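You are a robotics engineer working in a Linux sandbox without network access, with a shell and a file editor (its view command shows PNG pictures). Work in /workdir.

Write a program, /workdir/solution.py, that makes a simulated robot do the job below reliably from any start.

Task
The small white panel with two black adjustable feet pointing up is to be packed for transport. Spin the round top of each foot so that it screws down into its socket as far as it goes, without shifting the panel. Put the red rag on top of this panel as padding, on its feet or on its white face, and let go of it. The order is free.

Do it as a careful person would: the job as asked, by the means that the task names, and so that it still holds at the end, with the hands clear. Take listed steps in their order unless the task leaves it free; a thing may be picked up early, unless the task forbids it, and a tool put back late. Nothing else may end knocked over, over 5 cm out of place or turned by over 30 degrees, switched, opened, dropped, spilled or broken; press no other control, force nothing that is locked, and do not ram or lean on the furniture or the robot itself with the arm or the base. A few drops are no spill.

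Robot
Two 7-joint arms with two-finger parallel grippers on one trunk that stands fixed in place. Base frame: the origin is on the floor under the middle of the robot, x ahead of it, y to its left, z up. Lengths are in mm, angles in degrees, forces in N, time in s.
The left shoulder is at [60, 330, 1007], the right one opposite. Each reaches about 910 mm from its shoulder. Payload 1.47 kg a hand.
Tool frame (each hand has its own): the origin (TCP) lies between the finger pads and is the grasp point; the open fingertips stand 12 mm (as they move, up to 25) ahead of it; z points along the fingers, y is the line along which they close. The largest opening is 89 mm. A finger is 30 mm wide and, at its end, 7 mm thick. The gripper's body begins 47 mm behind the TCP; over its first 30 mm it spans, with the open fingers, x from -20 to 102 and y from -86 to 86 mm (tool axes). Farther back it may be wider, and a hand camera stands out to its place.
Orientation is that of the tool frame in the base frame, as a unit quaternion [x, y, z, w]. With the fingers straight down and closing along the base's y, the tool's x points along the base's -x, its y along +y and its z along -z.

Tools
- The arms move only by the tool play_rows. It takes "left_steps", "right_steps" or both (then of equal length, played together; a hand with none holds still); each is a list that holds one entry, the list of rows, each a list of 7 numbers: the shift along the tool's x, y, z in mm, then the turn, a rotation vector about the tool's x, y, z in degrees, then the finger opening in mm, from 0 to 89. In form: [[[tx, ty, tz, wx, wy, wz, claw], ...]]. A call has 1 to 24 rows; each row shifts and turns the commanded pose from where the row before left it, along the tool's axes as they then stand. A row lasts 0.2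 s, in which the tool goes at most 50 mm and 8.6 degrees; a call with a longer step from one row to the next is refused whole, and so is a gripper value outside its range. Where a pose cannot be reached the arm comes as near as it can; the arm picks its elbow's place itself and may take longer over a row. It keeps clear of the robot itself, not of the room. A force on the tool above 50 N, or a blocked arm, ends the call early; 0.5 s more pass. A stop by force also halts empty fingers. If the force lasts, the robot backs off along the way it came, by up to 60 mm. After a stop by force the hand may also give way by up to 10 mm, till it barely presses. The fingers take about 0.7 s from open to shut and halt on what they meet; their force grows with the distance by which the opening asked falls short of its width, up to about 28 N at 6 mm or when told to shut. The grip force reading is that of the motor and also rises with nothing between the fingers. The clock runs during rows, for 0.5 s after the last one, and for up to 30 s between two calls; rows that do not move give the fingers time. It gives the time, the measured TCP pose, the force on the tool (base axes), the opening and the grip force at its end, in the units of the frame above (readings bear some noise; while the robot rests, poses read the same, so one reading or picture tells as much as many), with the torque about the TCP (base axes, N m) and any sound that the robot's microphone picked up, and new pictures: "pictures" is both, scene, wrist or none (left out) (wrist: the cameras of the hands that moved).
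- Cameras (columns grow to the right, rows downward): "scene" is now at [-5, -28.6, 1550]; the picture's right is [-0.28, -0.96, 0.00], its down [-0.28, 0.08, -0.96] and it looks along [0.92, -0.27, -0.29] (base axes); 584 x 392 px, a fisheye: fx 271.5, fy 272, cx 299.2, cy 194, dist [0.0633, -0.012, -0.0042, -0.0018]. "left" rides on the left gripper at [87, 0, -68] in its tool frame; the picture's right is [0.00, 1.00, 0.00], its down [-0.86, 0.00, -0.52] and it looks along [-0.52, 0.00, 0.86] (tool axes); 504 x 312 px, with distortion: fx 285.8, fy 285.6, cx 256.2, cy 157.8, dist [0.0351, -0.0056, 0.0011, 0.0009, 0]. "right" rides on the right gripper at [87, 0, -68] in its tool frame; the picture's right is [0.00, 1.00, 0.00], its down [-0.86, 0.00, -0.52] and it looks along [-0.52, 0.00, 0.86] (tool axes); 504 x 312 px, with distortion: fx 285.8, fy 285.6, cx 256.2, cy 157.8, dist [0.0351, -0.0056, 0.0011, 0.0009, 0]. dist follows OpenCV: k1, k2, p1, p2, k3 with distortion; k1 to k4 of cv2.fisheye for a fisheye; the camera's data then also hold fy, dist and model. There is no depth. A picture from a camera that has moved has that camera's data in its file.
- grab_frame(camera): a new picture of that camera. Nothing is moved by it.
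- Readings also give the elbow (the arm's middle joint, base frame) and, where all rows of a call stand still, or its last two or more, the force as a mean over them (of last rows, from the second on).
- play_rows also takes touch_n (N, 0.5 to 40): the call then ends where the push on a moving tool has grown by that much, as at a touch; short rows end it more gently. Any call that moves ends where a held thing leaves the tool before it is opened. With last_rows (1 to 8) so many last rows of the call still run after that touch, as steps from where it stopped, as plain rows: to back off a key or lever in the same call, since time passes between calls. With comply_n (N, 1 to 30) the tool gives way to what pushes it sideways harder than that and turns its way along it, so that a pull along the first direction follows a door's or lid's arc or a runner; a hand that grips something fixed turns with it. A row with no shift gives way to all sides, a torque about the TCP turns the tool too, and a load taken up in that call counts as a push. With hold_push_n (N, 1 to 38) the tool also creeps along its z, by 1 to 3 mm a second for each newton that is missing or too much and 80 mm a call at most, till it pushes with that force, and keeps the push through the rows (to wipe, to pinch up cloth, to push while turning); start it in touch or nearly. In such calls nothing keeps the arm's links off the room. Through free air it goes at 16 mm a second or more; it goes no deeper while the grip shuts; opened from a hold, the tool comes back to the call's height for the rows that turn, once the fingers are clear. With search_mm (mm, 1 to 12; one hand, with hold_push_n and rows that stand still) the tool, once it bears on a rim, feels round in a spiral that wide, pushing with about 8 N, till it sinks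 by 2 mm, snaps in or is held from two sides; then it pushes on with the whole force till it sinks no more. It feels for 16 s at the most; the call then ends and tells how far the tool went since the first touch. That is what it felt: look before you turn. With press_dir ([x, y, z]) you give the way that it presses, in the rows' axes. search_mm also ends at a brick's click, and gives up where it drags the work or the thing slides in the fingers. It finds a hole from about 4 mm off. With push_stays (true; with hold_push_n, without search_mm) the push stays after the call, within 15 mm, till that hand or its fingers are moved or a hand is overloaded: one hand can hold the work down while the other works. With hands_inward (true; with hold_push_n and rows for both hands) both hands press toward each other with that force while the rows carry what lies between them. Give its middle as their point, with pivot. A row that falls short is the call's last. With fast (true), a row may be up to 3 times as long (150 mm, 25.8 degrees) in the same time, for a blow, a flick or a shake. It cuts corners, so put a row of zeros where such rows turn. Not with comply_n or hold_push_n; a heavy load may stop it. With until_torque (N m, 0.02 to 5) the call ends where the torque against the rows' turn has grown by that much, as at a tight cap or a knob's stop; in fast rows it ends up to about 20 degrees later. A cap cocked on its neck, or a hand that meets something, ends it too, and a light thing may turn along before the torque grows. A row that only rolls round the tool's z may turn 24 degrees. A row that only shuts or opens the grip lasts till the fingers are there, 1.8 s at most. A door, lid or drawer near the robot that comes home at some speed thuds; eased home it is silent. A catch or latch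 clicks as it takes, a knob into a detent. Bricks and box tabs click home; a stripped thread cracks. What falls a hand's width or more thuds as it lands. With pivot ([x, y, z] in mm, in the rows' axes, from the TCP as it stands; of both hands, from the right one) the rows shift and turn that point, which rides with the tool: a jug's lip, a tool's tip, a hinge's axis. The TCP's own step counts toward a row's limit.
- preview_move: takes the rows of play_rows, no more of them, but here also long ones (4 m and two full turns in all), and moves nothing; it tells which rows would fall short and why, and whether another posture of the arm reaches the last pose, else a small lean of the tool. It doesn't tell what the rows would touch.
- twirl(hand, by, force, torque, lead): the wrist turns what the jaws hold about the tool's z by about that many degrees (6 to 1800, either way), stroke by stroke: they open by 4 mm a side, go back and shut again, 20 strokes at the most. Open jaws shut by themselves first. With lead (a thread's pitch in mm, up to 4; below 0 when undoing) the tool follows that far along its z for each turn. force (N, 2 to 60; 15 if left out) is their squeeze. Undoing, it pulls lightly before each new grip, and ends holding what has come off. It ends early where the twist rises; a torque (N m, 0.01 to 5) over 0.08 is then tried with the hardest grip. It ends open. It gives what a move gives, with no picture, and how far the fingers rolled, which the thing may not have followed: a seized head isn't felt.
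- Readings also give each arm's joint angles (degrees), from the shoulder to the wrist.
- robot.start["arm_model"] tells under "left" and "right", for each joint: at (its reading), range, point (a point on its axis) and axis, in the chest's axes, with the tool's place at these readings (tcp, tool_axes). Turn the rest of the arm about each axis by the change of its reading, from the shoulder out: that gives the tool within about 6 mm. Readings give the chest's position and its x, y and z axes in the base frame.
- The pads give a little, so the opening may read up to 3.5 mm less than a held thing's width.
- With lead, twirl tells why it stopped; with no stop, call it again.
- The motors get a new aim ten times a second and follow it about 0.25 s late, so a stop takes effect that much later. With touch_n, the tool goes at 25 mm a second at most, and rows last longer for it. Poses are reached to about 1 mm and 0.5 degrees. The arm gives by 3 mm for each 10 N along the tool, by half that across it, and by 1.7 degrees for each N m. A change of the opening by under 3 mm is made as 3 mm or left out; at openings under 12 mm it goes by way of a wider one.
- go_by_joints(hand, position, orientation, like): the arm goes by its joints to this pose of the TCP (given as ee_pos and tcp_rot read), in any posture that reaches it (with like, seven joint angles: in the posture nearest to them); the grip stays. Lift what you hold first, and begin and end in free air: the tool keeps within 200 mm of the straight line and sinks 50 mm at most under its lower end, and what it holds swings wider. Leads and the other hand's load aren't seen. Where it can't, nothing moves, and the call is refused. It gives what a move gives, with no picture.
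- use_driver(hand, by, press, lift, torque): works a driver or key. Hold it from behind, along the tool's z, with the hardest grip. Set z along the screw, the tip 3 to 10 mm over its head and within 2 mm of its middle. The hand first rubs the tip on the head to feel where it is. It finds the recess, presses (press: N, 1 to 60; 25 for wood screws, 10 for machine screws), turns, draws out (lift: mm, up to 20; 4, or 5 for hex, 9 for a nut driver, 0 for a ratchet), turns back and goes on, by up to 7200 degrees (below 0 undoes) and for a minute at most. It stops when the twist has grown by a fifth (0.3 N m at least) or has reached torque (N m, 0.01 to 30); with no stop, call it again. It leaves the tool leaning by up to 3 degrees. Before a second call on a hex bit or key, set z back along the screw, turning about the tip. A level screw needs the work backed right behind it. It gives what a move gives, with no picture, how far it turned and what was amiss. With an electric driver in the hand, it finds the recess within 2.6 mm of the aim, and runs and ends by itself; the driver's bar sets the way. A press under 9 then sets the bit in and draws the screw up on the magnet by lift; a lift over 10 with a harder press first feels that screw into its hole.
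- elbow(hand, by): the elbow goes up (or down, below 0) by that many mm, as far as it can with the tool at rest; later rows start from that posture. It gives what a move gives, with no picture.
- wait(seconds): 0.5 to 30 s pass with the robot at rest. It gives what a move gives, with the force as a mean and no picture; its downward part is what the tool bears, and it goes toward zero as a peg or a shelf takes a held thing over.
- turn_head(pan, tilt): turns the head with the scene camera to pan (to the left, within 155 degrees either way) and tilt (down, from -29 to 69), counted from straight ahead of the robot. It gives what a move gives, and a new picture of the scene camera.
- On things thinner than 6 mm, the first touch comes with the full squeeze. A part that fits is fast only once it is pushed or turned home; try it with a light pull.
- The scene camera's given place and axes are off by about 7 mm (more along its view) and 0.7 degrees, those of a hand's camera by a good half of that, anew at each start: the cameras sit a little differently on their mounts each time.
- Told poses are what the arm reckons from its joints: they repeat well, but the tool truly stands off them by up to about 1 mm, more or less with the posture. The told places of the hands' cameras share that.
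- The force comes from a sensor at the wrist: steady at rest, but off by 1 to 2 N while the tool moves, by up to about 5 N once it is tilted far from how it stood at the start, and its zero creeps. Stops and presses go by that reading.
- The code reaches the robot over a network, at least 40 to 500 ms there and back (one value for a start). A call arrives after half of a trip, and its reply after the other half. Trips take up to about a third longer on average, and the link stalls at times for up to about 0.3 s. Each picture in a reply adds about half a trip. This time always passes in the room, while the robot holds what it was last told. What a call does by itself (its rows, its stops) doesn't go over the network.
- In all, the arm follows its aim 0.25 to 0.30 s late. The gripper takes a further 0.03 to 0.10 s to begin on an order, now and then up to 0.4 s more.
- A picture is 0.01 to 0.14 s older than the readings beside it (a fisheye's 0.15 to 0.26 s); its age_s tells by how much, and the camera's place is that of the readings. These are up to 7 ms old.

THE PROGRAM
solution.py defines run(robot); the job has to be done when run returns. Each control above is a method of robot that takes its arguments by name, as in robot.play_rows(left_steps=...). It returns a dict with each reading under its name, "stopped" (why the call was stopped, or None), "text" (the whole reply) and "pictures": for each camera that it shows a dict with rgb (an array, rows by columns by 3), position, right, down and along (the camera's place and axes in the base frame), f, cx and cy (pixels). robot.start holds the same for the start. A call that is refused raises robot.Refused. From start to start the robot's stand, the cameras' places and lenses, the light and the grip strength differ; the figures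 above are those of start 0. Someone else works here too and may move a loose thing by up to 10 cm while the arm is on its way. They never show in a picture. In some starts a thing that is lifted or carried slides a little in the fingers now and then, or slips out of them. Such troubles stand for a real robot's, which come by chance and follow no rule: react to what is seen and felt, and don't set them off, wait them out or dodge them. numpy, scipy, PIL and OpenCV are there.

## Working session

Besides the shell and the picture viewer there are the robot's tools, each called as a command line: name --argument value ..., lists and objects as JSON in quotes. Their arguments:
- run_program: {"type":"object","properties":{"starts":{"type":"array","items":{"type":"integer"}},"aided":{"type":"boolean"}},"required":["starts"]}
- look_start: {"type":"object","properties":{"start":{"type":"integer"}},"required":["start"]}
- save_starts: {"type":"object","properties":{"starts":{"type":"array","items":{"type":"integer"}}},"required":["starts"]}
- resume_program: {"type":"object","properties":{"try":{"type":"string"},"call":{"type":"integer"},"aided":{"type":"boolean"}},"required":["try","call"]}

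Start 0 reads:
time: 0.0
left_ee_pos: [312.5, 70.4, 1264.9]
left_tcp_rot: [0.0, 1.0, 0.0, -0.001]
left_contact_force: [0.0, 0.0, 0.0]
left_wrist_torque: [0.0, 0.0, 0.0]
left_gripper_width: 88.9
left_gripper_force: 0.0
left_joint angles: [41.8, -9.7, 3.2, 76.3, 0.6, 113.4, -134.8]
left_elbow: [60.0, 326.0, 1304.9]
right_ee_pos: [355.0, -165.1, 1225.5]
right_tcp_rot: [0.0, 1.0, 0.0, -0.002]
right_contact_force: [0.0, 0.0, 0.0]
right_wrist_torque: [0.0, 0.0, 0.0]
right_gripper_width: 88.9
right_gripper_force: 0.0
right_joint angles: [68.4, -22.0, -26.7, 92.0, -10.0, 107.7, -139.6]
right_elbow: [57.9, -399.9, 1296.0]
chest position: [-0.1, 0.0, 1007.0]
chest axes: [[1.0, 0.0, 0.0], [0.0, 1.0, 0.0], [0.0, 0.0, 1.0]]
head pan, tilt: [-16.4, 17.1]
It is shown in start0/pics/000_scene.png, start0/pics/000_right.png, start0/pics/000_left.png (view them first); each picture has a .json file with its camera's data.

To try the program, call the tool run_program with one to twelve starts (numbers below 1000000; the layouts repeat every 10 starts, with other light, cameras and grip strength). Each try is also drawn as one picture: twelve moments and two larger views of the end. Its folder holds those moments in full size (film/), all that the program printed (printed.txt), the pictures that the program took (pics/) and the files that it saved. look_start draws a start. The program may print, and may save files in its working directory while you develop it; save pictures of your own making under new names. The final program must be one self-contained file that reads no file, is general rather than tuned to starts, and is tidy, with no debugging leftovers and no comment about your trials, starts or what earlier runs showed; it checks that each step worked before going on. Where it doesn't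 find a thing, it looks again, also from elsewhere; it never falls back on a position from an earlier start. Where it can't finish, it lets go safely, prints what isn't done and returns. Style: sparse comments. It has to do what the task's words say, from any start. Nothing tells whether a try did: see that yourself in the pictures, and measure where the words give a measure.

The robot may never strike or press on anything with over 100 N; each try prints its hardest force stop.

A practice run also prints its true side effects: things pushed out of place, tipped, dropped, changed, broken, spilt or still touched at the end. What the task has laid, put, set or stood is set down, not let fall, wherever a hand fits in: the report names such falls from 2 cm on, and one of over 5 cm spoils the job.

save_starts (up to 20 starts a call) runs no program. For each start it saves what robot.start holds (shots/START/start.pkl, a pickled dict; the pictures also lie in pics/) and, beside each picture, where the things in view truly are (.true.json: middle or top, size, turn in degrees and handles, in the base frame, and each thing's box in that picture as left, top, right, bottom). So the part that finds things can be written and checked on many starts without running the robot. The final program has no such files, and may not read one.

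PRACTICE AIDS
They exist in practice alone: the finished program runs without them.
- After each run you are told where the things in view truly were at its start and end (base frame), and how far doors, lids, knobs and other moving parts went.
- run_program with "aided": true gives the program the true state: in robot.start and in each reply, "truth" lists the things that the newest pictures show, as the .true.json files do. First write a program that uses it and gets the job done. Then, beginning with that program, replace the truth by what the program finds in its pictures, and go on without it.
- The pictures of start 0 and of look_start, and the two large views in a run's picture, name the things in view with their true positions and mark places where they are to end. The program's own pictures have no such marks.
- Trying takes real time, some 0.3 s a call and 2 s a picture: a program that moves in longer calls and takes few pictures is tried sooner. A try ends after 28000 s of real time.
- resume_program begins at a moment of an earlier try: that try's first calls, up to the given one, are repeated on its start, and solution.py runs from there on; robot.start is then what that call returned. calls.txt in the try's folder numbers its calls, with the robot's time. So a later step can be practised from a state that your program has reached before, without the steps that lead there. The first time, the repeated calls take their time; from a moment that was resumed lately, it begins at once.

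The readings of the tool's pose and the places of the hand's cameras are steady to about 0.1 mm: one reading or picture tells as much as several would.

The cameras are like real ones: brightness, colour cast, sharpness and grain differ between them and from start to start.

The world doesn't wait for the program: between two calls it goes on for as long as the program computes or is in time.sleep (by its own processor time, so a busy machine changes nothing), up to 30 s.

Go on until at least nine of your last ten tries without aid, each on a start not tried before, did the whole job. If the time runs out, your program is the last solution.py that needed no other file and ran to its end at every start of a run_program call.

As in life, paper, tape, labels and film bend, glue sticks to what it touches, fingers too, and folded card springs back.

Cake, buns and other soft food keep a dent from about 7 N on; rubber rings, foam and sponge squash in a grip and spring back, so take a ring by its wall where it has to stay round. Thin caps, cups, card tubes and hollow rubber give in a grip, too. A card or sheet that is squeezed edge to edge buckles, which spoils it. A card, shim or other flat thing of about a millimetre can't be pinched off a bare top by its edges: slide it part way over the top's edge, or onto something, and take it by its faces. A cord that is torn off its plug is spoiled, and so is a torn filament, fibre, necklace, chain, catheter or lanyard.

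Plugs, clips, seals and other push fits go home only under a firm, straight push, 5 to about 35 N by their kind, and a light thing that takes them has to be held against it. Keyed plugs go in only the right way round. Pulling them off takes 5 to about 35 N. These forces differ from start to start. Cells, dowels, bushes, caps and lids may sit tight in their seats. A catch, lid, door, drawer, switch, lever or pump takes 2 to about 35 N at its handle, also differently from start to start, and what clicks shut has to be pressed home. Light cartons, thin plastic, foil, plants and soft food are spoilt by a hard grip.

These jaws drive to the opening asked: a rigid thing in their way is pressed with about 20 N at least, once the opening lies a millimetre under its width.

```bash
cd /workdir; ls -laR . | head -50; cat start0/pics/*.json; nproc; free -g; python3 -c "import numpy, scipy, cv2, sys; print(sys.version, numpy.__version__, scipy.__version__, cv2.__version__)"
```

```text
.:
total 16
drwxr-xr-x  4 agent agent 4096 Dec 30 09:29 .
drwxr-xr-x 22 root  root  4096 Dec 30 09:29 ..
drwxr-xr-x  2 agent agent 4096 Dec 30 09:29 pics
drwxr-xr-x  3 agent agent 4096 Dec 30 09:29 start0

./pics:
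total 8
drwxr-xr-x 2 agent agent 4096 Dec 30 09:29 .
drwxr-xr-x 4 agent agent 4096 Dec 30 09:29 ..

./start0:
total 12
drwxr-xr-x 3 agent agent 4096 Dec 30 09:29 .
drwxr-xr-x 4 agent agent 4096 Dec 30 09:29 ..
drwxr-xr-x 2 agent agent 4096 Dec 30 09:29 pics

./start0/pics:
total 784
drwxr-xr-x 2 agent agent   4096 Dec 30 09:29 .
drwxr-xr-x 3 agent agent   4096 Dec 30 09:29 ..
-rw-r--r-- 1 agent agent    271 Jan  1  1970 000_left.json
-rw-r--r-- 1 agent agent 205389 Jan  1  1970 000_left.png
-rw-r--r-- 1 agent agent    272 Jan  1  1970 000_right.json
-rw-r--r-- 1 agent agent 228214 Jan  1  1970 000_right.png
-rw-r--r-- 1 agent agent    273 Jan  1  1970 000_scene.json
-rw-r--r-- 1 agent agent 340175 Jan  1  1970 000_scene.png
{"position": [226.2, 70.4, 1332.3], "right": [-0.0006, 1.0, 0.0018], "down": [0.8575, -0.0004, 0.5146], "along": [0.5146, 0.0019, -0.8575], "f": 285.8, "cx": 256.2, "cy": 157.8, "fy": 285.6, "dist": [0.0351, -0.0056, 0.0011, 0.0009, 0], "model": "radial", "age_s": 0.032}{"position": [268.6, -165.2, 1293.4], "right": [0.0003, 1.0, 0.0008], "down": [0.8586, -0.0007, 0.5127], "along": [0.5127, 0.0006, -0.8586], "f": 285.8, "cx": 256.2, "cy": 157.8, "fy": 285.6, "dist": [0.0351, -0.0056, 0.0011, 0.0009, 0], "model": "radial", "age_s": 0.038}{"position": [-5.0, -28.6, 1550.0], "right": [-0.2827, -0.9592, 0.0], "down": [-0.2826, 0.0833, -0.9556], "along": [0.9166, -0.2701, -0.2947], "f": 271.5, "cx": 299.2, "cy": 194.0, "fy": 272.0, "dist": [0.0633, -0.012, -0.0042, -0.0018], "model": "fisheye", "age_s": 0.191}2
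               total        used        free      shared  buff/cache   available
Mem:               3           0           3           0           0           3
Swap:              0           0           0
3.13.15 (main, Aug  5 2026, 12:25:43) [GCC 15.3.0] 2.3.5 1.16.1 4.12.0
```

View /workdir/start0/pics/000_scene.png

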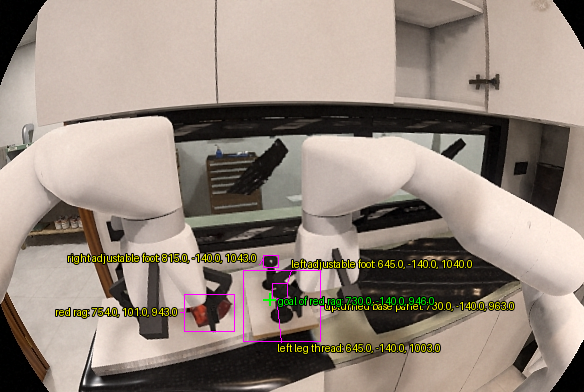

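View /workdir/start0/pics/000_right.png

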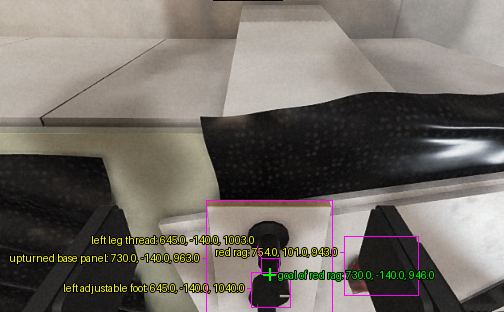

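View /workdir/start0/pics/000_left.png

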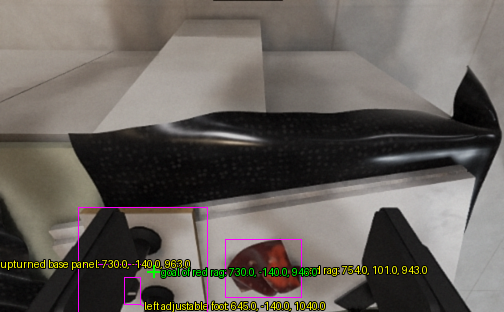

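save_starts --starts '[0,1,2,3,4,5,6,7,8,9,10,11,12,13,14,15,16,17,18,19]'

```text
shots/0: start.pkl, pics/000_scene.true.json, pics/000_right.true.json, pics/000_left.true.json
shots/1: start.pkl, pics/000_scene.true.json, pics/000_right.true.json, pics/000_left.true.json
shots/2: start.pkl, pics/000_scene.true.json, pics/000_right.true.json, pics/000_left.true.json
shots/3: start.pkl, pics/000_scene.true.json, pics/000_right.true.json, pics/000_left.true.json
shots/4: start.pkl, pics/000_scene.true.json, pics/000_right.true.json, pics/000_left.true.json
shots/5: start.pkl, pics/000_scene.true.json, pics/000_right.true.json, pics/000_left.true.json
shots/6: start.pkl, pics/000_scene.true.json, pics/000_right.true.json, pics/000_left.true.json
shots/7: start.pkl, pics/000_scene.true.json, pics/000_right.true.json, pics/000_left.true.json
shots/8: start.pkl, pics/000_scene.true.json, pics/000_right.true.json, pics/000_left.true.json
shots/9: start.pkl, pics/000_scene.true.json, pics/000_right.true.json, pics/000_left.true.json
shots/10: start.pkl, pics/000_scene.true.json, pics/000_right.true.json, pics/000_left.true.json
shots/11: start.pkl, pics/000_scene.true.json, pics/000_right.true.json, pics/000_left.true.json
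shots/12: start.pkl, pics/000_scene.true.json, pics/000_right.true.json, pics/000_left.true.json
shots/13: start.pkl, pics/000_scene.true.json, pics/000_right.true.json, pics/000_left.true.json
shots/14: start.pkl, pics/000_scene.true.json, pics/000_right.true.json, pics/000_left.true.json
shots/15: start.pkl, pics/000_scene.true.json, pics/000_right.true.json, pics/000_left.true.json
shots/16: start.pkl, pics/000_scene.true.json, pics/000_right.true.json, pics/000_left.true.json
shots/17: start.pkl, pics/000_scene.true.json, pics/000_right.true.json, pics/000_left.true.json
shots/18: start.pkl, pics/000_scene.true.json, pics/000_right.true.json, pics/000_left.true.json
shots/19: start.pkl, pics/000_scene.true.json, pics/000_right.true.json, pics/000_left.true.json
```

```bash
cd /workdir; ls -R shots | head -40; cat shots/0/pics/*.true.json
```

```text
shots:
0
1
10
11
12
13
14
15
16
17
18
19
2
3
4
5
6
7
8
9

shots/0:
pics
start.pkl

shots/0/pics:
000_left.json
000_left.png
000_left.true.json
000_right.json
000_right.png
000_right.true.json
000_scene.json
000_scene.png
000_scene.true.json

shots/1:
pics
start.pkl
{"time_s": 0.0, "things": [{"name": "left adjustable foot", "centre": [645.0, -140.0, 1040.0], "handles": [[645.0, -140.0, 1043.0]], "moves": "turns", "axis": [0.0, 0.0, 1.0], "pivot": [645.0, -140.0, 1040.0], "now": 180.0, "shut_open": [0.0, 720.0], "box": [124, 277, 140, 304]}, {"name": "right adjustable foot", "centre": [815.0, -140.0, 1043.0], "handles": [[815.0, -140.0, 1046.0]], "moves": "turns", "axis": [0.0, 0.0, 1.0], "pivot": [815.0, -140.0, 1043.0], "now": 270.0, "shut_open": [0.0, 720.0]}, {"name": "red rag", "centre": [754.0, 101.0, 943.0], "corners": [[832.0, 42.0, 926.0], [782.0, 169.0, 944.0], [661.0, 124.0, 927.0], [720.0, 18.0, 944.0]], "top_z":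 981.0, "own_corners": [[759.0, 126.0, 926.0], [791.0, 63.0, 928.0], [832.0, 42.0, 926.0], [661.0, 124.0, 927.0]], "lies_open": 0.3, "box": [225, 239, 301, 297]}, {"name": "upturned base panel", "centre": [730.0, -140.0, 963.0], "size": [300.0, 200.0, 75.0], "yaw": 0.0, "tilt": 0, "foot_top_z": [925.0, 1000.0], "box": [78, 207, 207, 318]}, {"name": "left leg thread", "centre": [645.0, -140.0, 1003.0], "moves": "slides", "axis": [0.0, 0.0, 1.0], "now": 5.0, "shut_open": [0.0, 20.0]}]}{"time_s": 0.0, "things": [{"name": "left adjustable foot", "centre": [645.0, -140.0, 1040.0], "handles": [[645.0, -140.0, 1043.0]], "moves": "turns", "axis": [0.0, 0.0, 1.0], "pivot": [645.0, -140.0, 1040.0], "now": 180.0, "shut_open": [0.0, 720.0], "box": [251, 272, 290, 307]}, {"name": "right adjustable foot", "centre": [815.0, -140.0, 1043.0], "handles": [[815.0, -140.0, 1046.0]], "moves": "turns", "axis": [0.0, 0.0, 1.0], "pivot": [815.0, -140.0, 1043.0], "now": 270.0, "shut_open": [0.0, 720.0]}, {"name": "red rag", "centre": [754.0, 101.0, 943.0], "corners": [[832.0, 42.0, 926.0], [782.0, 169.0, 944.0], [661.0, 124.0, 927.0], [720.0, 18.0, 944.0]], "top_z": 981.0, "own_corners": [[759.0, 126.0, 926.0], [791.0, 63.0, 928.0], [832.0, 42.0, 926.0], [661.0, 124.0, 927.0]], "lies_open": 0.3, "box": [344, 236, 418, 295]}, {"name": "upturned base panel", "centre": [730.0, -140.0, 963.0], "size": [300.0, 200.0, 75.0], "yaw": 0.0, "tilt": 0, "foot_top_z": [925.0, 1000.0], "box": [206, 200, 332, 317]}, {"name": "left leg thread", "centre": [645.0, -140.0, 1003.0], "moves": "slides", "axis": [0.0, 0.0, 1.0], "now": 5.0, "shut_open": [0.0, 20.0], "box": [261, 258, 279, 274]}]}{"time_s": 0.0, "things": [{"name": "left adjustable foot", "centre": [645.0, -140.0, 1040.0], "handles": [[645.0, -140.0, 1043.0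]], "moves": "turns", "axis": [0.0, 0.0, 1.0], "pivot": [645.0, -140.0, 1040.0], "now": 180.0, "shut_open": [0.0, 720.0], "box": [272, 283, 287, 299]}, {"name": "right adjustable foot", "centre": [815.0, -140.0, 1043.0], "handles": [[815.0, -140.0, 1046.0]], "moves": "turns", "axis": [0.0, 0.0, 1.0], "pivot": [815.0, -140.0, 1043.0], "now": 270.0, "shut_open": [0.0, 720.0], "box": [263, 255, 278, 267]}, {"name": "red rag", "centre": [754.0, 101.0, 943.0], "corners": [[832.0, 42.0, 926.0], [782.0, 169.0, 944.0], [661.0, 124.0, 927.0], [720.0, 18.0, 944.0]], "top_z": 981.0, "own_corners": [[759.0, 126.0, 926.0], [791.0, 63.0, 928.0], [832.0, 42.0, 926.0], [661.0, 124.0, 927.0]], "lies_open": 0.3, "box": [184, 294, 234, 331]}, {"name": "upturned base panel", "centre": [730.0, -140.0, 963.0], "size": [300.0, 200.0, 75.0], "yaw": 0.0, "tilt": 0, "foot_top_z": [925.0, 1000.0], "box": [243, 270, 320, 341]}, {"name": "left leg thread", "centre": [645.0, -140.0, 1003.0], "moves": "slides", "axis": [0.0, 0.0, 1.0], "now": 5.0, "shut_open": [0.0, 20.0], "box": [277, 298, 285, 305]}]}
```

```bash
cd /workdir; cat > show_truth.py <<'E'
import json,glob,pickle,sys
for s in range(20):
    seen={}
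    for c in ['scene','left','right']:
        for t in json.load(open(f'shots/{s}/pics/000_{c}.true.json'))['things']:
            seen.setdefault(t['name'],t)
    d=pickle.load(open(f'shots/{s}/start.pkl','rb'))
    print('==',s, d['left_ee_pos'], d['right_ee_pos'], d.get('head pan, tilt'), d.get('chest position'))
    for n,t in seen.items():
        print('   ',n,{k:v for k,v in t.items() if k in('centre','size','yaw','now','top_z','lies_open','shut_open','foot_top_z')})
E
python3 show_truth.py; python3 -c "
import pickle
d=pickle.load(open('/workdir/shots/0/start.pkl','rb'))
for k,v in d.items():
    if k=='pictures':
        for c,p in v.items(): print(c,{a:(b if a!='rgb' else b.shape) for a,b in p.items()})
    else: print(k,repr(v))
"
```

```text
== 0 [312.5, 70.4, 1264.9] [355.0, -165.1, 1225.5] [-16.4, 17.1] [-0.1, 0.0, 1007.0]
    left adjustable foot {'centre': [645.0, -140.0, 1040.0], 'now': 180.0, 'shut_open': [0.0, 720.0]}
    right adjustable foot {'centre': [815.0, -140.0, 1043.0], 'now': 270.0, 'shut_open': [0.0, 720.0]}
    red rag {'centre': [754.0, 101.0, 943.0], 'top_z': 981.0, 'lies_open': 0.3}
    upturned base panel {'centre': [730.0, -140.0, 963.0], 'size': [300.0, 200.0, 75.0], 'yaw': 0.0, 'foot_top_z': [925.0, 1000.0]}
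    left leg thread {'centre': [645.0, -140.0, 1003.0], 'now': 5.0, 'shut_open': [0.0, 20.0]}
== 1 [296.1, 122.9, 1286.2] [267.0, -538.4, 1255.8] [-17.9, 27.9] [0.0, -0.1, 1006.9]
    left adjustable foot {'centre': [695.0, -90.0, 1040.0], 'now': 180.0, 'shut_open': [0.0, 720.0]}
    right adjustable foot {'centre': [865.0, -90.0, 1043.0], 'now': 270.0, 'shut_open': [0.0, 720.0]}
    red rag {'centre': [804.0, 151.0, 943.0], 'top_z': 981.0, 'lies_open': 0.3}
    upturned base panel {'centre': [780.0, -90.0, 963.0], 'size': [300.0, 200.0, 75.0], 'yaw': 0.0, 'foot_top_z': [925.0, 1000.0]}
== 2 [300.5, 108.6, 1258.6] [349.2, -177.6, 1257.5] [-15.7, 41.9] [-0.0, 0.0, 1007.0]
    left adjustable foot {'centre': [645.0, -90.0, 1040.0], 'now': 180.0, 'shut_open': [0.0, 720.0]}
    right adjustable foot {'centre': [815.0, -90.0, 1043.0], 'now': 270.0, 'shut_open': [0.0, 720.0]}
    red rag {'centre': [754.0, 151.0, 943.0], 'top_z': 981.0, 'lies_open': 0.3}
    upturned base panel {'centre': [730.0, -90.0, 963.0], 'size': [300.0, 200.0, 75.0], 'yaw': 0.0, 'foot_top_z': [925.0, 1000.0]}
    left leg thread {'centre': [645.0, -90.0, 1003.0], 'now': 5.0, 'shut_open': [0.0, 20.0]}
== 3 [376.7, 107.0, 1187.5] [334.5, -204.7, 1221.6] [-24.7, 22.2] [0.0, 0.1, 1006.9]
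    left adjustable foot {'centre': [645.0, -140.0, 1040.0], 'now': 180.0, 'shut_open': [0.0, 720.0]}
    right adjustable foot {'centre': [815.0, -140.0, 1043.0], 'now': 270.0, 'shut_open': [0.0, 720.0]}
    red rag {'centre': [754.0, 101.0, 943.0], 'top_z': 981.0, 'lies_open': 0.3}
    upturned base panel {'centre': [730.0, -140.0, 963.0], 'size': [300.0, 200.0, 75.0], 'yaw': 0.0, 'foot_top_z': [925.0, 1000.0]}
    left leg thread {'centre': [645.0, -140.0, 1003.0], 'now': 5.0, 'shut_open': [0.0, 20.0]}
    black bubble wrap {'centre': [672.0, 206.0, 867.0], 'top_z': 895.0, 'lies_open': 0.84}
== 4 [373.7, 117.6, 1221.7] [351.4, -173.1, 1246.9] [-20.1, 55.9] [0.1, 0.0, 1007.0]
    left adjustable foot {'centre': [695.0, -90.0, 1040.0], 'now': 180.0, 'shut_open': [0.0, 720.0]}
    right adjustable foot {'centre': [865.0, -90.0, 1043.0], 'now': 270.0, 'shut_open': [0.0, 720.0]}
    red rag {'centre': [804.0, 151.0, 943.0], 'top_z': 981.0, 'lies_open': 0.3}
    upturned base panel {'centre': [780.0, -90.0, 963.0], 'size': [300.0, 200.0, 75.0], 'yaw': 0.0, 'foot_top_z': [925.0, 1000.0]}
    left leg thread {'centre': [695.0, -90.0, 1003.0], 'now': 5.0, 'shut_open': [0.0, 20.0]}
== 5 [358.6, 157.1, 1260.6] [358.5, -157.4, 1217.0] [-15.4, 58.4] [-0.1, 0.0, 1007.0]
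    left adjustable foot {'centre': [645.0, -90.0, 1040.0], 'now': 180.0, 'shut_open': [0.0, 720.0]}
    right adjustable foot {'centre': [815.0, -90.0, 1043.0], 'now': 270.0, 'shut_open': [0.0, 720.0]}
    red rag {'centre': [754.0, 151.0, 943.0], 'top_z': 981.0, 'lies_open': 0.3}
    upturned base panel {'centre': [730.0, -90.0, 963.0], 'size': [300.0, 200.0, 75.0], 'yaw': 0.0, 'foot_top_z': [925.0, 1000.0]}
    left leg thread {'centre': [645.0, -90.0, 1003.0], 'now': 5.0, 'shut_open': [0.0, 20.0]}
== 6 [310.5, 80.0, 1245.7] [350.0, -175.7, 1197.9] [2.9, 21.7] [-0.1, -0.1, 1007.0]
    left adjustable foot {'centre': [645.0, -140.0, 1040.0], 'now': 180.0, 'shut_open': [0.0, 720.0]}
    right adjustable foot {'centre': [815.0, -140.0, 1043.0], 'now': 270.0, 'shut_open': [0.0, 720.0]}
    red rag {'centre': [754.0, 101.0, 943.0], 'top_z': 981.0, 'lies_open': 0.3}
    upturned base panel {'centre': [730.0, -140.0, 963.0], 'size': [300.0, 200.0, 75.0], 'yaw': 0.0, 'foot_top_z': [925.0, 1000.0]}
    left leg thread {'centre': [645.0, -140.0, 1003.0], 'now': 5.0, 'shut_open': [0.0, 20.0]}
== 7 [303.3, 101.9, 1286.4] [358.4, -158.4, 1210.5] [6.4, 17.4] [-0.0, 0.1, 1006.9]
    left adjustable foot {'centre': [695.0, -90.0, 1040.0], 'now': 180.0, 'shut_open': [0.0, 720.0]}
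    right adjustable foot {'centre': [865.0, -90.0, 1043.0], 'now': 270.0, 'shut_open': [0.0, 720.0]}
    red rag {'centre': [804.0, 151.0, 943.0], 'top_z': 981.0, 'lies_open': 0.3}
    upturned base panel {'centre': [780.0, -90.0, 963.0], 'size': [300.0, 200.0, 75.0], 'yaw': 0.0, 'foot_top_z': [925.0, 1000.0]}
    left leg thread {'centre': [695.0, -90.0, 1003.0], 'now': 5.0, 'shut_open': [0.0, 20.0]}
== 8 [374.5, 115.2, 1215.3] [343.1, -188.7, 1191.3] [6.0, 43.1] [0.2, 0.1, 1007.1]
    left adjustable foot {'centre': [645.0, -90.0, 1040.0], 'now': 180.0, 'shut_open': [0.0, 720.0]}
    right adjustable foot {'centre': [815.0, -90.0, 1043.0], 'now': 270.0, 'shut_open': [0.0, 720.0]}
    red rag {'centre': [754.0, 151.0, 943.0], 'top_z': 981.0, 'lies_open': 0.3}
    upturned base panel {'centre': [730.0, -90.0, 963.0], 'size': [300.0, 200.0, 75.0], 'yaw': 0.0, 'foot_top_z': [925.0, 1000.0]}
    left leg thread {'centre': [645.0, -90.0, 1003.0], 'now': 5.0, 'shut_open': [0.0, 20.0]}
== 9 [384.0, 77.6, 1193.6] [325.1, -218.3, 1232.7] [11.8, 27.0] [0.2, -0.2, 1007.0]
    left adjustable foot {'centre': [645.0, -140.0, 1040.0], 'now': 180.0, 'shut_open': [0.0, 720.0]}
    right adjustable foot {'centre': [815.0, -140.0, 1043.0], 'now': 270.0, 'shut_open': [0.0, 720.0]}
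    red rag {'centre': [754.0, 101.0, 943.0], 'top_z': 981.0, 'lies_open': 0.3}
    upturned base panel {'centre': [730.0, -140.0, 963.0], 'size': [300.0, 200.0, 75.0], 'yaw': 0.0, 'foot_top_z': [925.0, 1000.0]}
    left leg thread {'centre': [645.0, -140.0, 1003.0], 'now': 5.0, 'shut_open': [0.0, 20.0]}
== 10 [364.6, 143.6, 1241.4] [353.7, -169.2, 1241.6] [-17.3, 43.4] [-0.3, -0.0, 1007.0]
    left adjustable foot {'centre': [645.0, -140.0, 1040.0], 'now': 180.0, 'shut_open': [0.0, 720.0]}
    right adjustable foot {'centre': [815.0, -140.0, 1043.0], 'now': 270.0, 'shut_open': [0.0, 720.0]}
    red rag {'centre': [754.0, 101.0, 943.0], 'top_z': 981.0, 'lies_open': 0.3}
    upturned base panel {'centre': [730.0, -140.0, 963.0], 'size': [300.0, 200.0, 75.0], 'yaw': 0.0, 'foot_top_z': [925.0, 1000.0]}
    left leg thread {'centre': [645.0, -140.0, 1003.0], 'now': 5.0, 'shut_open': [0.0, 20.0]}
== 11 [364.5, 143.4, 1224.2] [358.4, -156.6, 1234.0] [-9.1, 18.1] [-0.1, 0.1, 1007.3]
    left adjustable foot {'centre': [695.0, -90.0, 1040.0], 'now': 180.0, 'shut_open': [0.0, 720.0]}
    right adjustable foot {'centre': [865.0, -90.0, 1043.0], 'now': 270.0, 'shut_open': [0.0, 720.0]}
    red rag {'centre': [804.0, 151.0, 943.0], 'top_z': 981.0, 'lies_open': 0.3}
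    upturned base panel {'centre': [780.0, -90.0, 963.0], 'size': [300.0, 200.0, 75.0], 'yaw': 0.0, 'foot_top_z': [925.0, 1000.0]}
    left leg thread {'centre': [695.0, -90.0, 1003.0], 'now': 5.0, 'shut_open': [0.0, 20.0]}
== 12 [353.1, 169.6, 1197.2] [340.6, -192.9, 1198.4] [16.5, 57.3] [0.1, -0.0, 1006.9]
    left adjustable foot {'centre': [645.0, -90.0, 1040.0], 'now': 180.0, 'shut_open': [0.0, 720.0]}
    right adjustable foot {'centre': [815.0, -90.0, 1043.0], 'now': 270.0, 'shut_open': [0.0, 720.0]}
    red rag {'centre': [754.0, 151.0, 943.0], 'top_z': 981.0, 'lies_open': 0.3}
    upturned base panel {'centre': [730.0, -90.0, 963.0], 'size': [300.0, 200.0, 75.0], 'yaw': 0.0, 'foot_top_z': [925.0, 1000.0]}
    left leg thread {'centre': [645.0, -90.0, 1003.0], 'now': 5.0, 'shut_open': [0.0, 20.0]}
== 13 [362.8, 146.3, 1184.7] [284.9, -144.3, 1274.1] [-15.7, 44.6] [-0.0, -0.0, 1007.0]
    left adjustable foot {'centre': [645.0, -140.0, 1040.0], 'now': 180.0, 'shut_open': [0.0, 720.0]}
    red rag {'centre': [754.0, 101.0, 943.0], 'top_z': 981.0, 'lies_open': 0.3}
    upturned base panel {'centre': [730.0, -140.0, 963.0], 'size': [300.0, 200.0, 75.0], 'yaw': 0.0, 'foot_top_z': [925.0, 1000.0]}
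    left leg thread {'centre': [645.0, -140.0, 1003.0], 'now': 5.0, 'shut_open': [0.0, 20.0]}
    black bubble wrap {'centre': [672.0, 206.0, 867.0], 'top_z': 895.0, 'lies_open': 0.84}
== 14 [292.9, 130.6, 1280.8] [364.3, -142.5, 1189.9] [-8.0, 21.9] [0.2, 0.1, 1007.1]
    left adjustable foot {'centre': [695.0, -90.0, 1040.0], 'now': 180.0, 'shut_open': [0.0, 720.0]}
    right adjustable foot {'centre': [865.0, -90.0, 1043.0], 'now': 270.0, 'shut_open': [0.0, 720.0]}
    red rag {'centre': [804.0, 151.0, 943.0], 'top_z': 981.0, 'lies_open': 0.3}
    upturned base panel {'centre': [780.0, -90.0, 963.0], 'size': [300.0, 200.0, 75.0], 'yaw': 0.0, 'foot_top_z': [925.0, 1000.0]}
    left leg thread {'centre': [695.0, -90.0, 1003.0], 'now': 5.0, 'shut_open': [0.0, 20.0]}
== 15 [297.7, 117.9, 1263.0] [357.0, -160.5, 1255.3] [1.7, 39.3] [-0.0, 0.1, 1006.9]
    left adjustable foot {'centre': [645.0, -90.0, 1040.0], 'now': 180.0, 'shut_open': [0.0, 720.0]}
    right adjustable foot {'centre': [815.0, -90.0, 1043.0], 'now': 270.0, 'shut_open': [0.0, 720.0]}
    red rag {'centre': [754.0, 151.0, 943.0], 'top_z': 981.0, 'lies_open': 0.3}
    upturned base panel {'centre': [730.0, -90.0, 963.0], 'size': [300.0, 200.0, 75.0], 'yaw': 0.0, 'foot_top_z': [925.0, 1000.0]}
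    left leg thread {'centre': [645.0, -90.0, 1003.0], 'now': 5.0, 'shut_open': [0.0, 20.0]}
== 16 [311.1, 75.4, 1246.8] [340.5, -193.2, 1271.9] [-23.6, 38.1] [-0.0, 0.0, 1007.0]
    left adjustable foot {'centre': [645.0, -140.0, 1040.0], 'now': 180.0, 'shut_open': [0.0, 720.0]}
    right adjustable foot {'centre': [815.0, -140.0, 1043.0], 'now': 270.0, 'shut_open': [0.0, 720.0]}
    red rag {'centre': [754.0, 101.0, 943.0], 'top_z': 981.0, 'lies_open': 0.3}
    upturned base panel {'centre': [730.0, -140.0, 963.0], 'size': [300.0, 200.0, 75.0], 'yaw': 0.0, 'foot_top_z': [925.0, 1000.0]}
    left leg thread {'centre': [645.0, -140.0, 1003.0], 'now': 5.0, 'shut_open': [0.0, 20.0]}
== 17 [376.9, 106.4, 1183.4] [344.5, -185.9, 1250.0] [-7.4, 53.1] [0.1, -0.1, 1006.9]
    left adjustable foot {'centre': [695.0, -90.0, 1040.0], 'now': 180.0, 'shut_open': [0.0, 720.0]}
    right adjustable foot {'centre': [865.0, -90.0, 1043.0], 'now': 270.0, 'shut_open': [0.0, 720.0]}
    red rag {'centre': [804.0, 151.0, 943.0], 'top_z': 981.0, 'lies_open': 0.3}
    upturned base panel {'centre': [780.0, -90.0, 963.0], 'size': [300.0, 200.0, 75.0], 'yaw': 0.0, 'foot_top_z': [925.0, 1000.0]}
    left leg thread {'centre': [695.0, -90.0, 1003.0], 'now': 5.0, 'shut_open': [0.0, 20.0]}
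== 18 [372.2, 120.5, 1241.0] [351.2, -173.2, 1269.5] [24.2, 59.7] [-0.1, -0.1, 1006.9]
    left adjustable foot {'centre': [645.0, -90.0, 1040.0], 'now': 180.0, 'shut_open': [0.0, 720.0]}
    right adjustable foot {'centre': [815.0, -90.0, 1043.0], 'now': 270.0, 'shut_open': [0.0, 720.0]}
    red rag {'centre': [754.0, 151.0, 943.0], 'top_z': 981.0, 'lies_open': 0.3}
    upturned base panel {'centre': [730.0, -90.0, 963.0], 'size': [300.0, 200.0, 75.0], 'yaw': 0.0, 'foot_top_z': [925.0, 1000.0]}
    left leg thread {'centre': [645.0, -90.0, 1003.0], 'now': 5.0, 'shut_open': [0.0, 20.0]}
== 19 [374.9, 111.5, 1224.6] [354.9, -165.4, 1240.6] [5.0, 16.9] [-0.1, 0.0, 1007.0]
    left adjustable foot {'centre': [645.0, -140.0, 1040.0], 'now': 180.0, 'shut_open': [0.0, 720.0]}
    right adjustable foot {'centre': [815.0, -140.0, 1043.0], 'now': 270.0, 'shut_open': [0.0, 720.0]}
    red rag {'centre': [754.0, 101.0, 943.0], 'top_z': 981.0, 'lies_open': 0.3}
    upturned base panel {'centre': [730.0, -140.0, 963.0], 'size': [300.0, 200.0, 75.0], 'yaw': 0.0, 'foot_top_z': [925.0, 1000.0]}
    left leg thread {'centre': [645.0, -140.0, 1003.0], 'now': 5.0, 'shut_open': [0.0, 20.0]}
stopped None
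text 'time: 0.0\nleft_ee_pos: [312.5, 70.4, 1264.9]\nleft_tcp_rot: [0.0, 1.0, 0.0, -0.001]\nleft_contact_force: [0.0, 0.0, 0.0]\nleft_wrist_torque: [0.0, 0.0, 0.0]\nleft_gripper_width: 88.9\nleft_gripper_force: 0.0\nleft_joint angles: [41.8, -9.7, 3.2, 76.3, 0.6, 113.4, -134.8]\nleft_elbow: [60.0, 326.0, 1304.9]\nright_ee_pos: [355.0, -165.1, 1225.5]\nright_tcp_rot: [0.0, 1.0, 0.0, -0.002]\nright_contact_force: [0.0, 0.0, 0.0]\nright_wrist_torque: [0.0, 0.0, 0.0]\nright_gripper_width: 88.9\nright_gripper_force: 0.0\nright_joint angles: [68.4, -22.0, -26.7, 92.0, -10.0, 107.7, -139.6]\nright_elbow: [57.9, -399.9, 1296.0]\nchest position: [-0.1, 0.0, 1007.0]\nchest axes: [[1.0, 0.0, 0.0], [0.0, 1.0, 0.0], [0.0, 0.0, 1.0]]\nhead pan, tilt: [-16.4, 17.1]'
time 0.0
left_ee_pos [312.5, 70.4, 1264.9]
left_tcp_rot [0.0, 1.0, 0.0, -0.001]
left_contact_force [0.0, 0.0, 0.0]
left_wrist_torque [0.0, 0.0, 0.0]
left_gripper_width 88.9
left_gripper_force 0.0
left_joint angles [41.8, -9.7, 3.2, 76.3, 0.6, 113.4, -134.8]
left_elbow [60.0, 326.0, 1304.9]
right_ee_pos [355.0, -165.1, 1225.5]
right_tcp_rot [0.0, 1.0, 0.0, -0.002]
right_contact_force [0.0, 0.0, 0.0]
right_wrist_torque [0.0, 0.0, 0.0]
right_gripper_width 88.9
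right_gripper_force 0.0
right_joint angles [68.4, -22.0, -26.7, 92.0, -10.0, 107.7, -139.6]
right_elbow [57.9, -399.9, 1296.0]
chest position [-0.1, 0.0, 1007.0]
chest axes [[1.0, 0.0, 0.0], [0.0, 1.0, 0.0], [0.0, 0.0, 1.0]]
head pan, tilt [-16.4, 17.1]
scene {'position': array([  -5. ,  -28.6, 1550. ]), 'right': array([-0.2827, -0.9592,  0.    ]), 'down': array([-0.2826,  0.0833, -0.9556]), 'along': array([ 0.9166, -0.2701, -0.2947]), 'f': 271.5, 'cx': 299.2, 'cy': 194.0, 'fy': 272.0, 'dist': array([ 0.0633, -0.012 , -0.0042, -0.0018]), 'model': 'fisheye', 'age_s': 0.191, 'rgb': (392, 584, 3)}
right {'position': array([ 268.6, -165.2, 1293.4]), 'right': array([3.e-04, 1.e+00, 8.e-04]), 'down': array([ 8.586e-01, -7.000e-04,  5.127e-01]), 'along': array([ 5.127e-01,  6.000e-04, -8.586e-01]), 'f': 285.8, 'cx': 256.2, 'cy': 157.8, 'fy': 285.6, 'dist': array([ 0.0351, -0.0056,  0.0011,  0.0009,  0.    ]), 'model': 'radial', 'age_s': 0.038, 'rgb': (312, 504, 3)}
left {'position': array([ 226.2,   70.4, 1332.3]), 'right': array([-6.0e-04,  1.0e+00,  1.8e-03]), 'down': array([ 8.575e-01, -4.000e-04,  5.146e-01]), 'along': array([ 0.5146,  0.0019, -0.8575]), 'f': 285.8, 'cx': 256.2, 'cy': 157.8, 'fy': 285.6, 'dist': array([ 0.0351, -0.0056,  0.0011,  0.0009,  0.    ]), 'model': 'radial', 'age_s': 0.032, 'rgb': (312, 504, 3)}
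arm_model {'left': {'at': [41.77, -9.67, 3.22, 76.28, 0.61, 113.44, -134.8], 'range': [[-175.0, 175.0], [-116.0, 118.0], [-175.0, 175.0], [-3.0, 181.0], [-175.0, 175.0], [-95.0, 178.0], [-175.0, 175.0]], 'point': [[60.0, 330.0, 0.0], [60.0, 330.0, 0.0], [23.3, 362.8, 288.8], [59.9, 326.1, 297.6], [259.3, 124.4, 504.6], [259.3, 124.4, 504.6], [312.7, 70.5, 407.6]], 'axis': [[0.0, 0.0, -1.0], [0.6661, 0.7458, 0.0], [0.1252, -0.1118, -0.9858], [0.7064, 0.7077, 0.0094], [-0.647, 0.6512, -0.3967], [0.7095, 0.7047, -0.0004], [0.0011, -0.0005, 1.0]], 'slides': [False, False, False, False, False, False, False], 'tcp': [312.6, 70.6, 257.8], 'tool_axes': [[-1.0, -0.0001, 0.0011], [-0.0001, 1.0, 0.0005], [-0.0011, 0.0005, -1.0]]}, 'right': {'at': [68.39, -21.95, -26.69, 91.96, -10.04, 107.73, -139.64], 'range': [[-175.0, 175.0], [-116.0, 118.0], [-175.0, 175.0], [-3.0, 181.0], [-175.0, 175.0], [-95.0, 178.0], [-175.0, 175.0]], 'point': [[60.0, -330.0, 0.0], [60.0, -330.0, 0.0], [19.7, -431.8, 271.8], [57.6, -400.1, 289.3], [297.9, -214.2, 465.5], [297.9, -214.2, 465.5], [355.5, -165.1, 368.3]], 'axis': [[0.0, 0.0, 1.0], [-0.9297, 0.3683, 0.0], [-0.1377, -0.3476, 0.9275], [-0.6772, 0.7164, 0.1679], [0.7271, 0.6165, 0.3021], [-0.6472, 0.7623, 0.0018], [-0.0031, -0.0003, -1.0]], 'slides': [False, False, False, False, False, False, False], 'tcp': [355.1, -165.1, 218.5], 'tool_axes': [[-1.0, 0.0005, 0.0031], [0.0005, 1.0, -0.0003], [-0.0031, -0.0003, -1.0]]}}
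```

```bash
cd /workdir; python3 -c "
from PIL import Image
ims=[Image.open(f'shots/{s}/pics/000_scene.png') for s in [1,2,3,4,5,8,12,17,18]]
W,H=ims[0].size
o=Image.new('RGB',(W*3,H*3))
for i,m in enumerate(ims): o.paste(m,((i%3)*W,(i//3)*H))
o.save('m_scene.png')
ims=[Image.open(f'shots/{s}/pics/000_right.png') for s in [0,2,3,4,5,8,12,17,18]]
W,H=ims[0].size
o=Image.new('RGB',(W*3,H*3))
for i,m in enumerate(ims): o.paste(m,((i%3)*W,(i//3)*H))
o.save('m_right.png')
"
```

```text
(no output)
```

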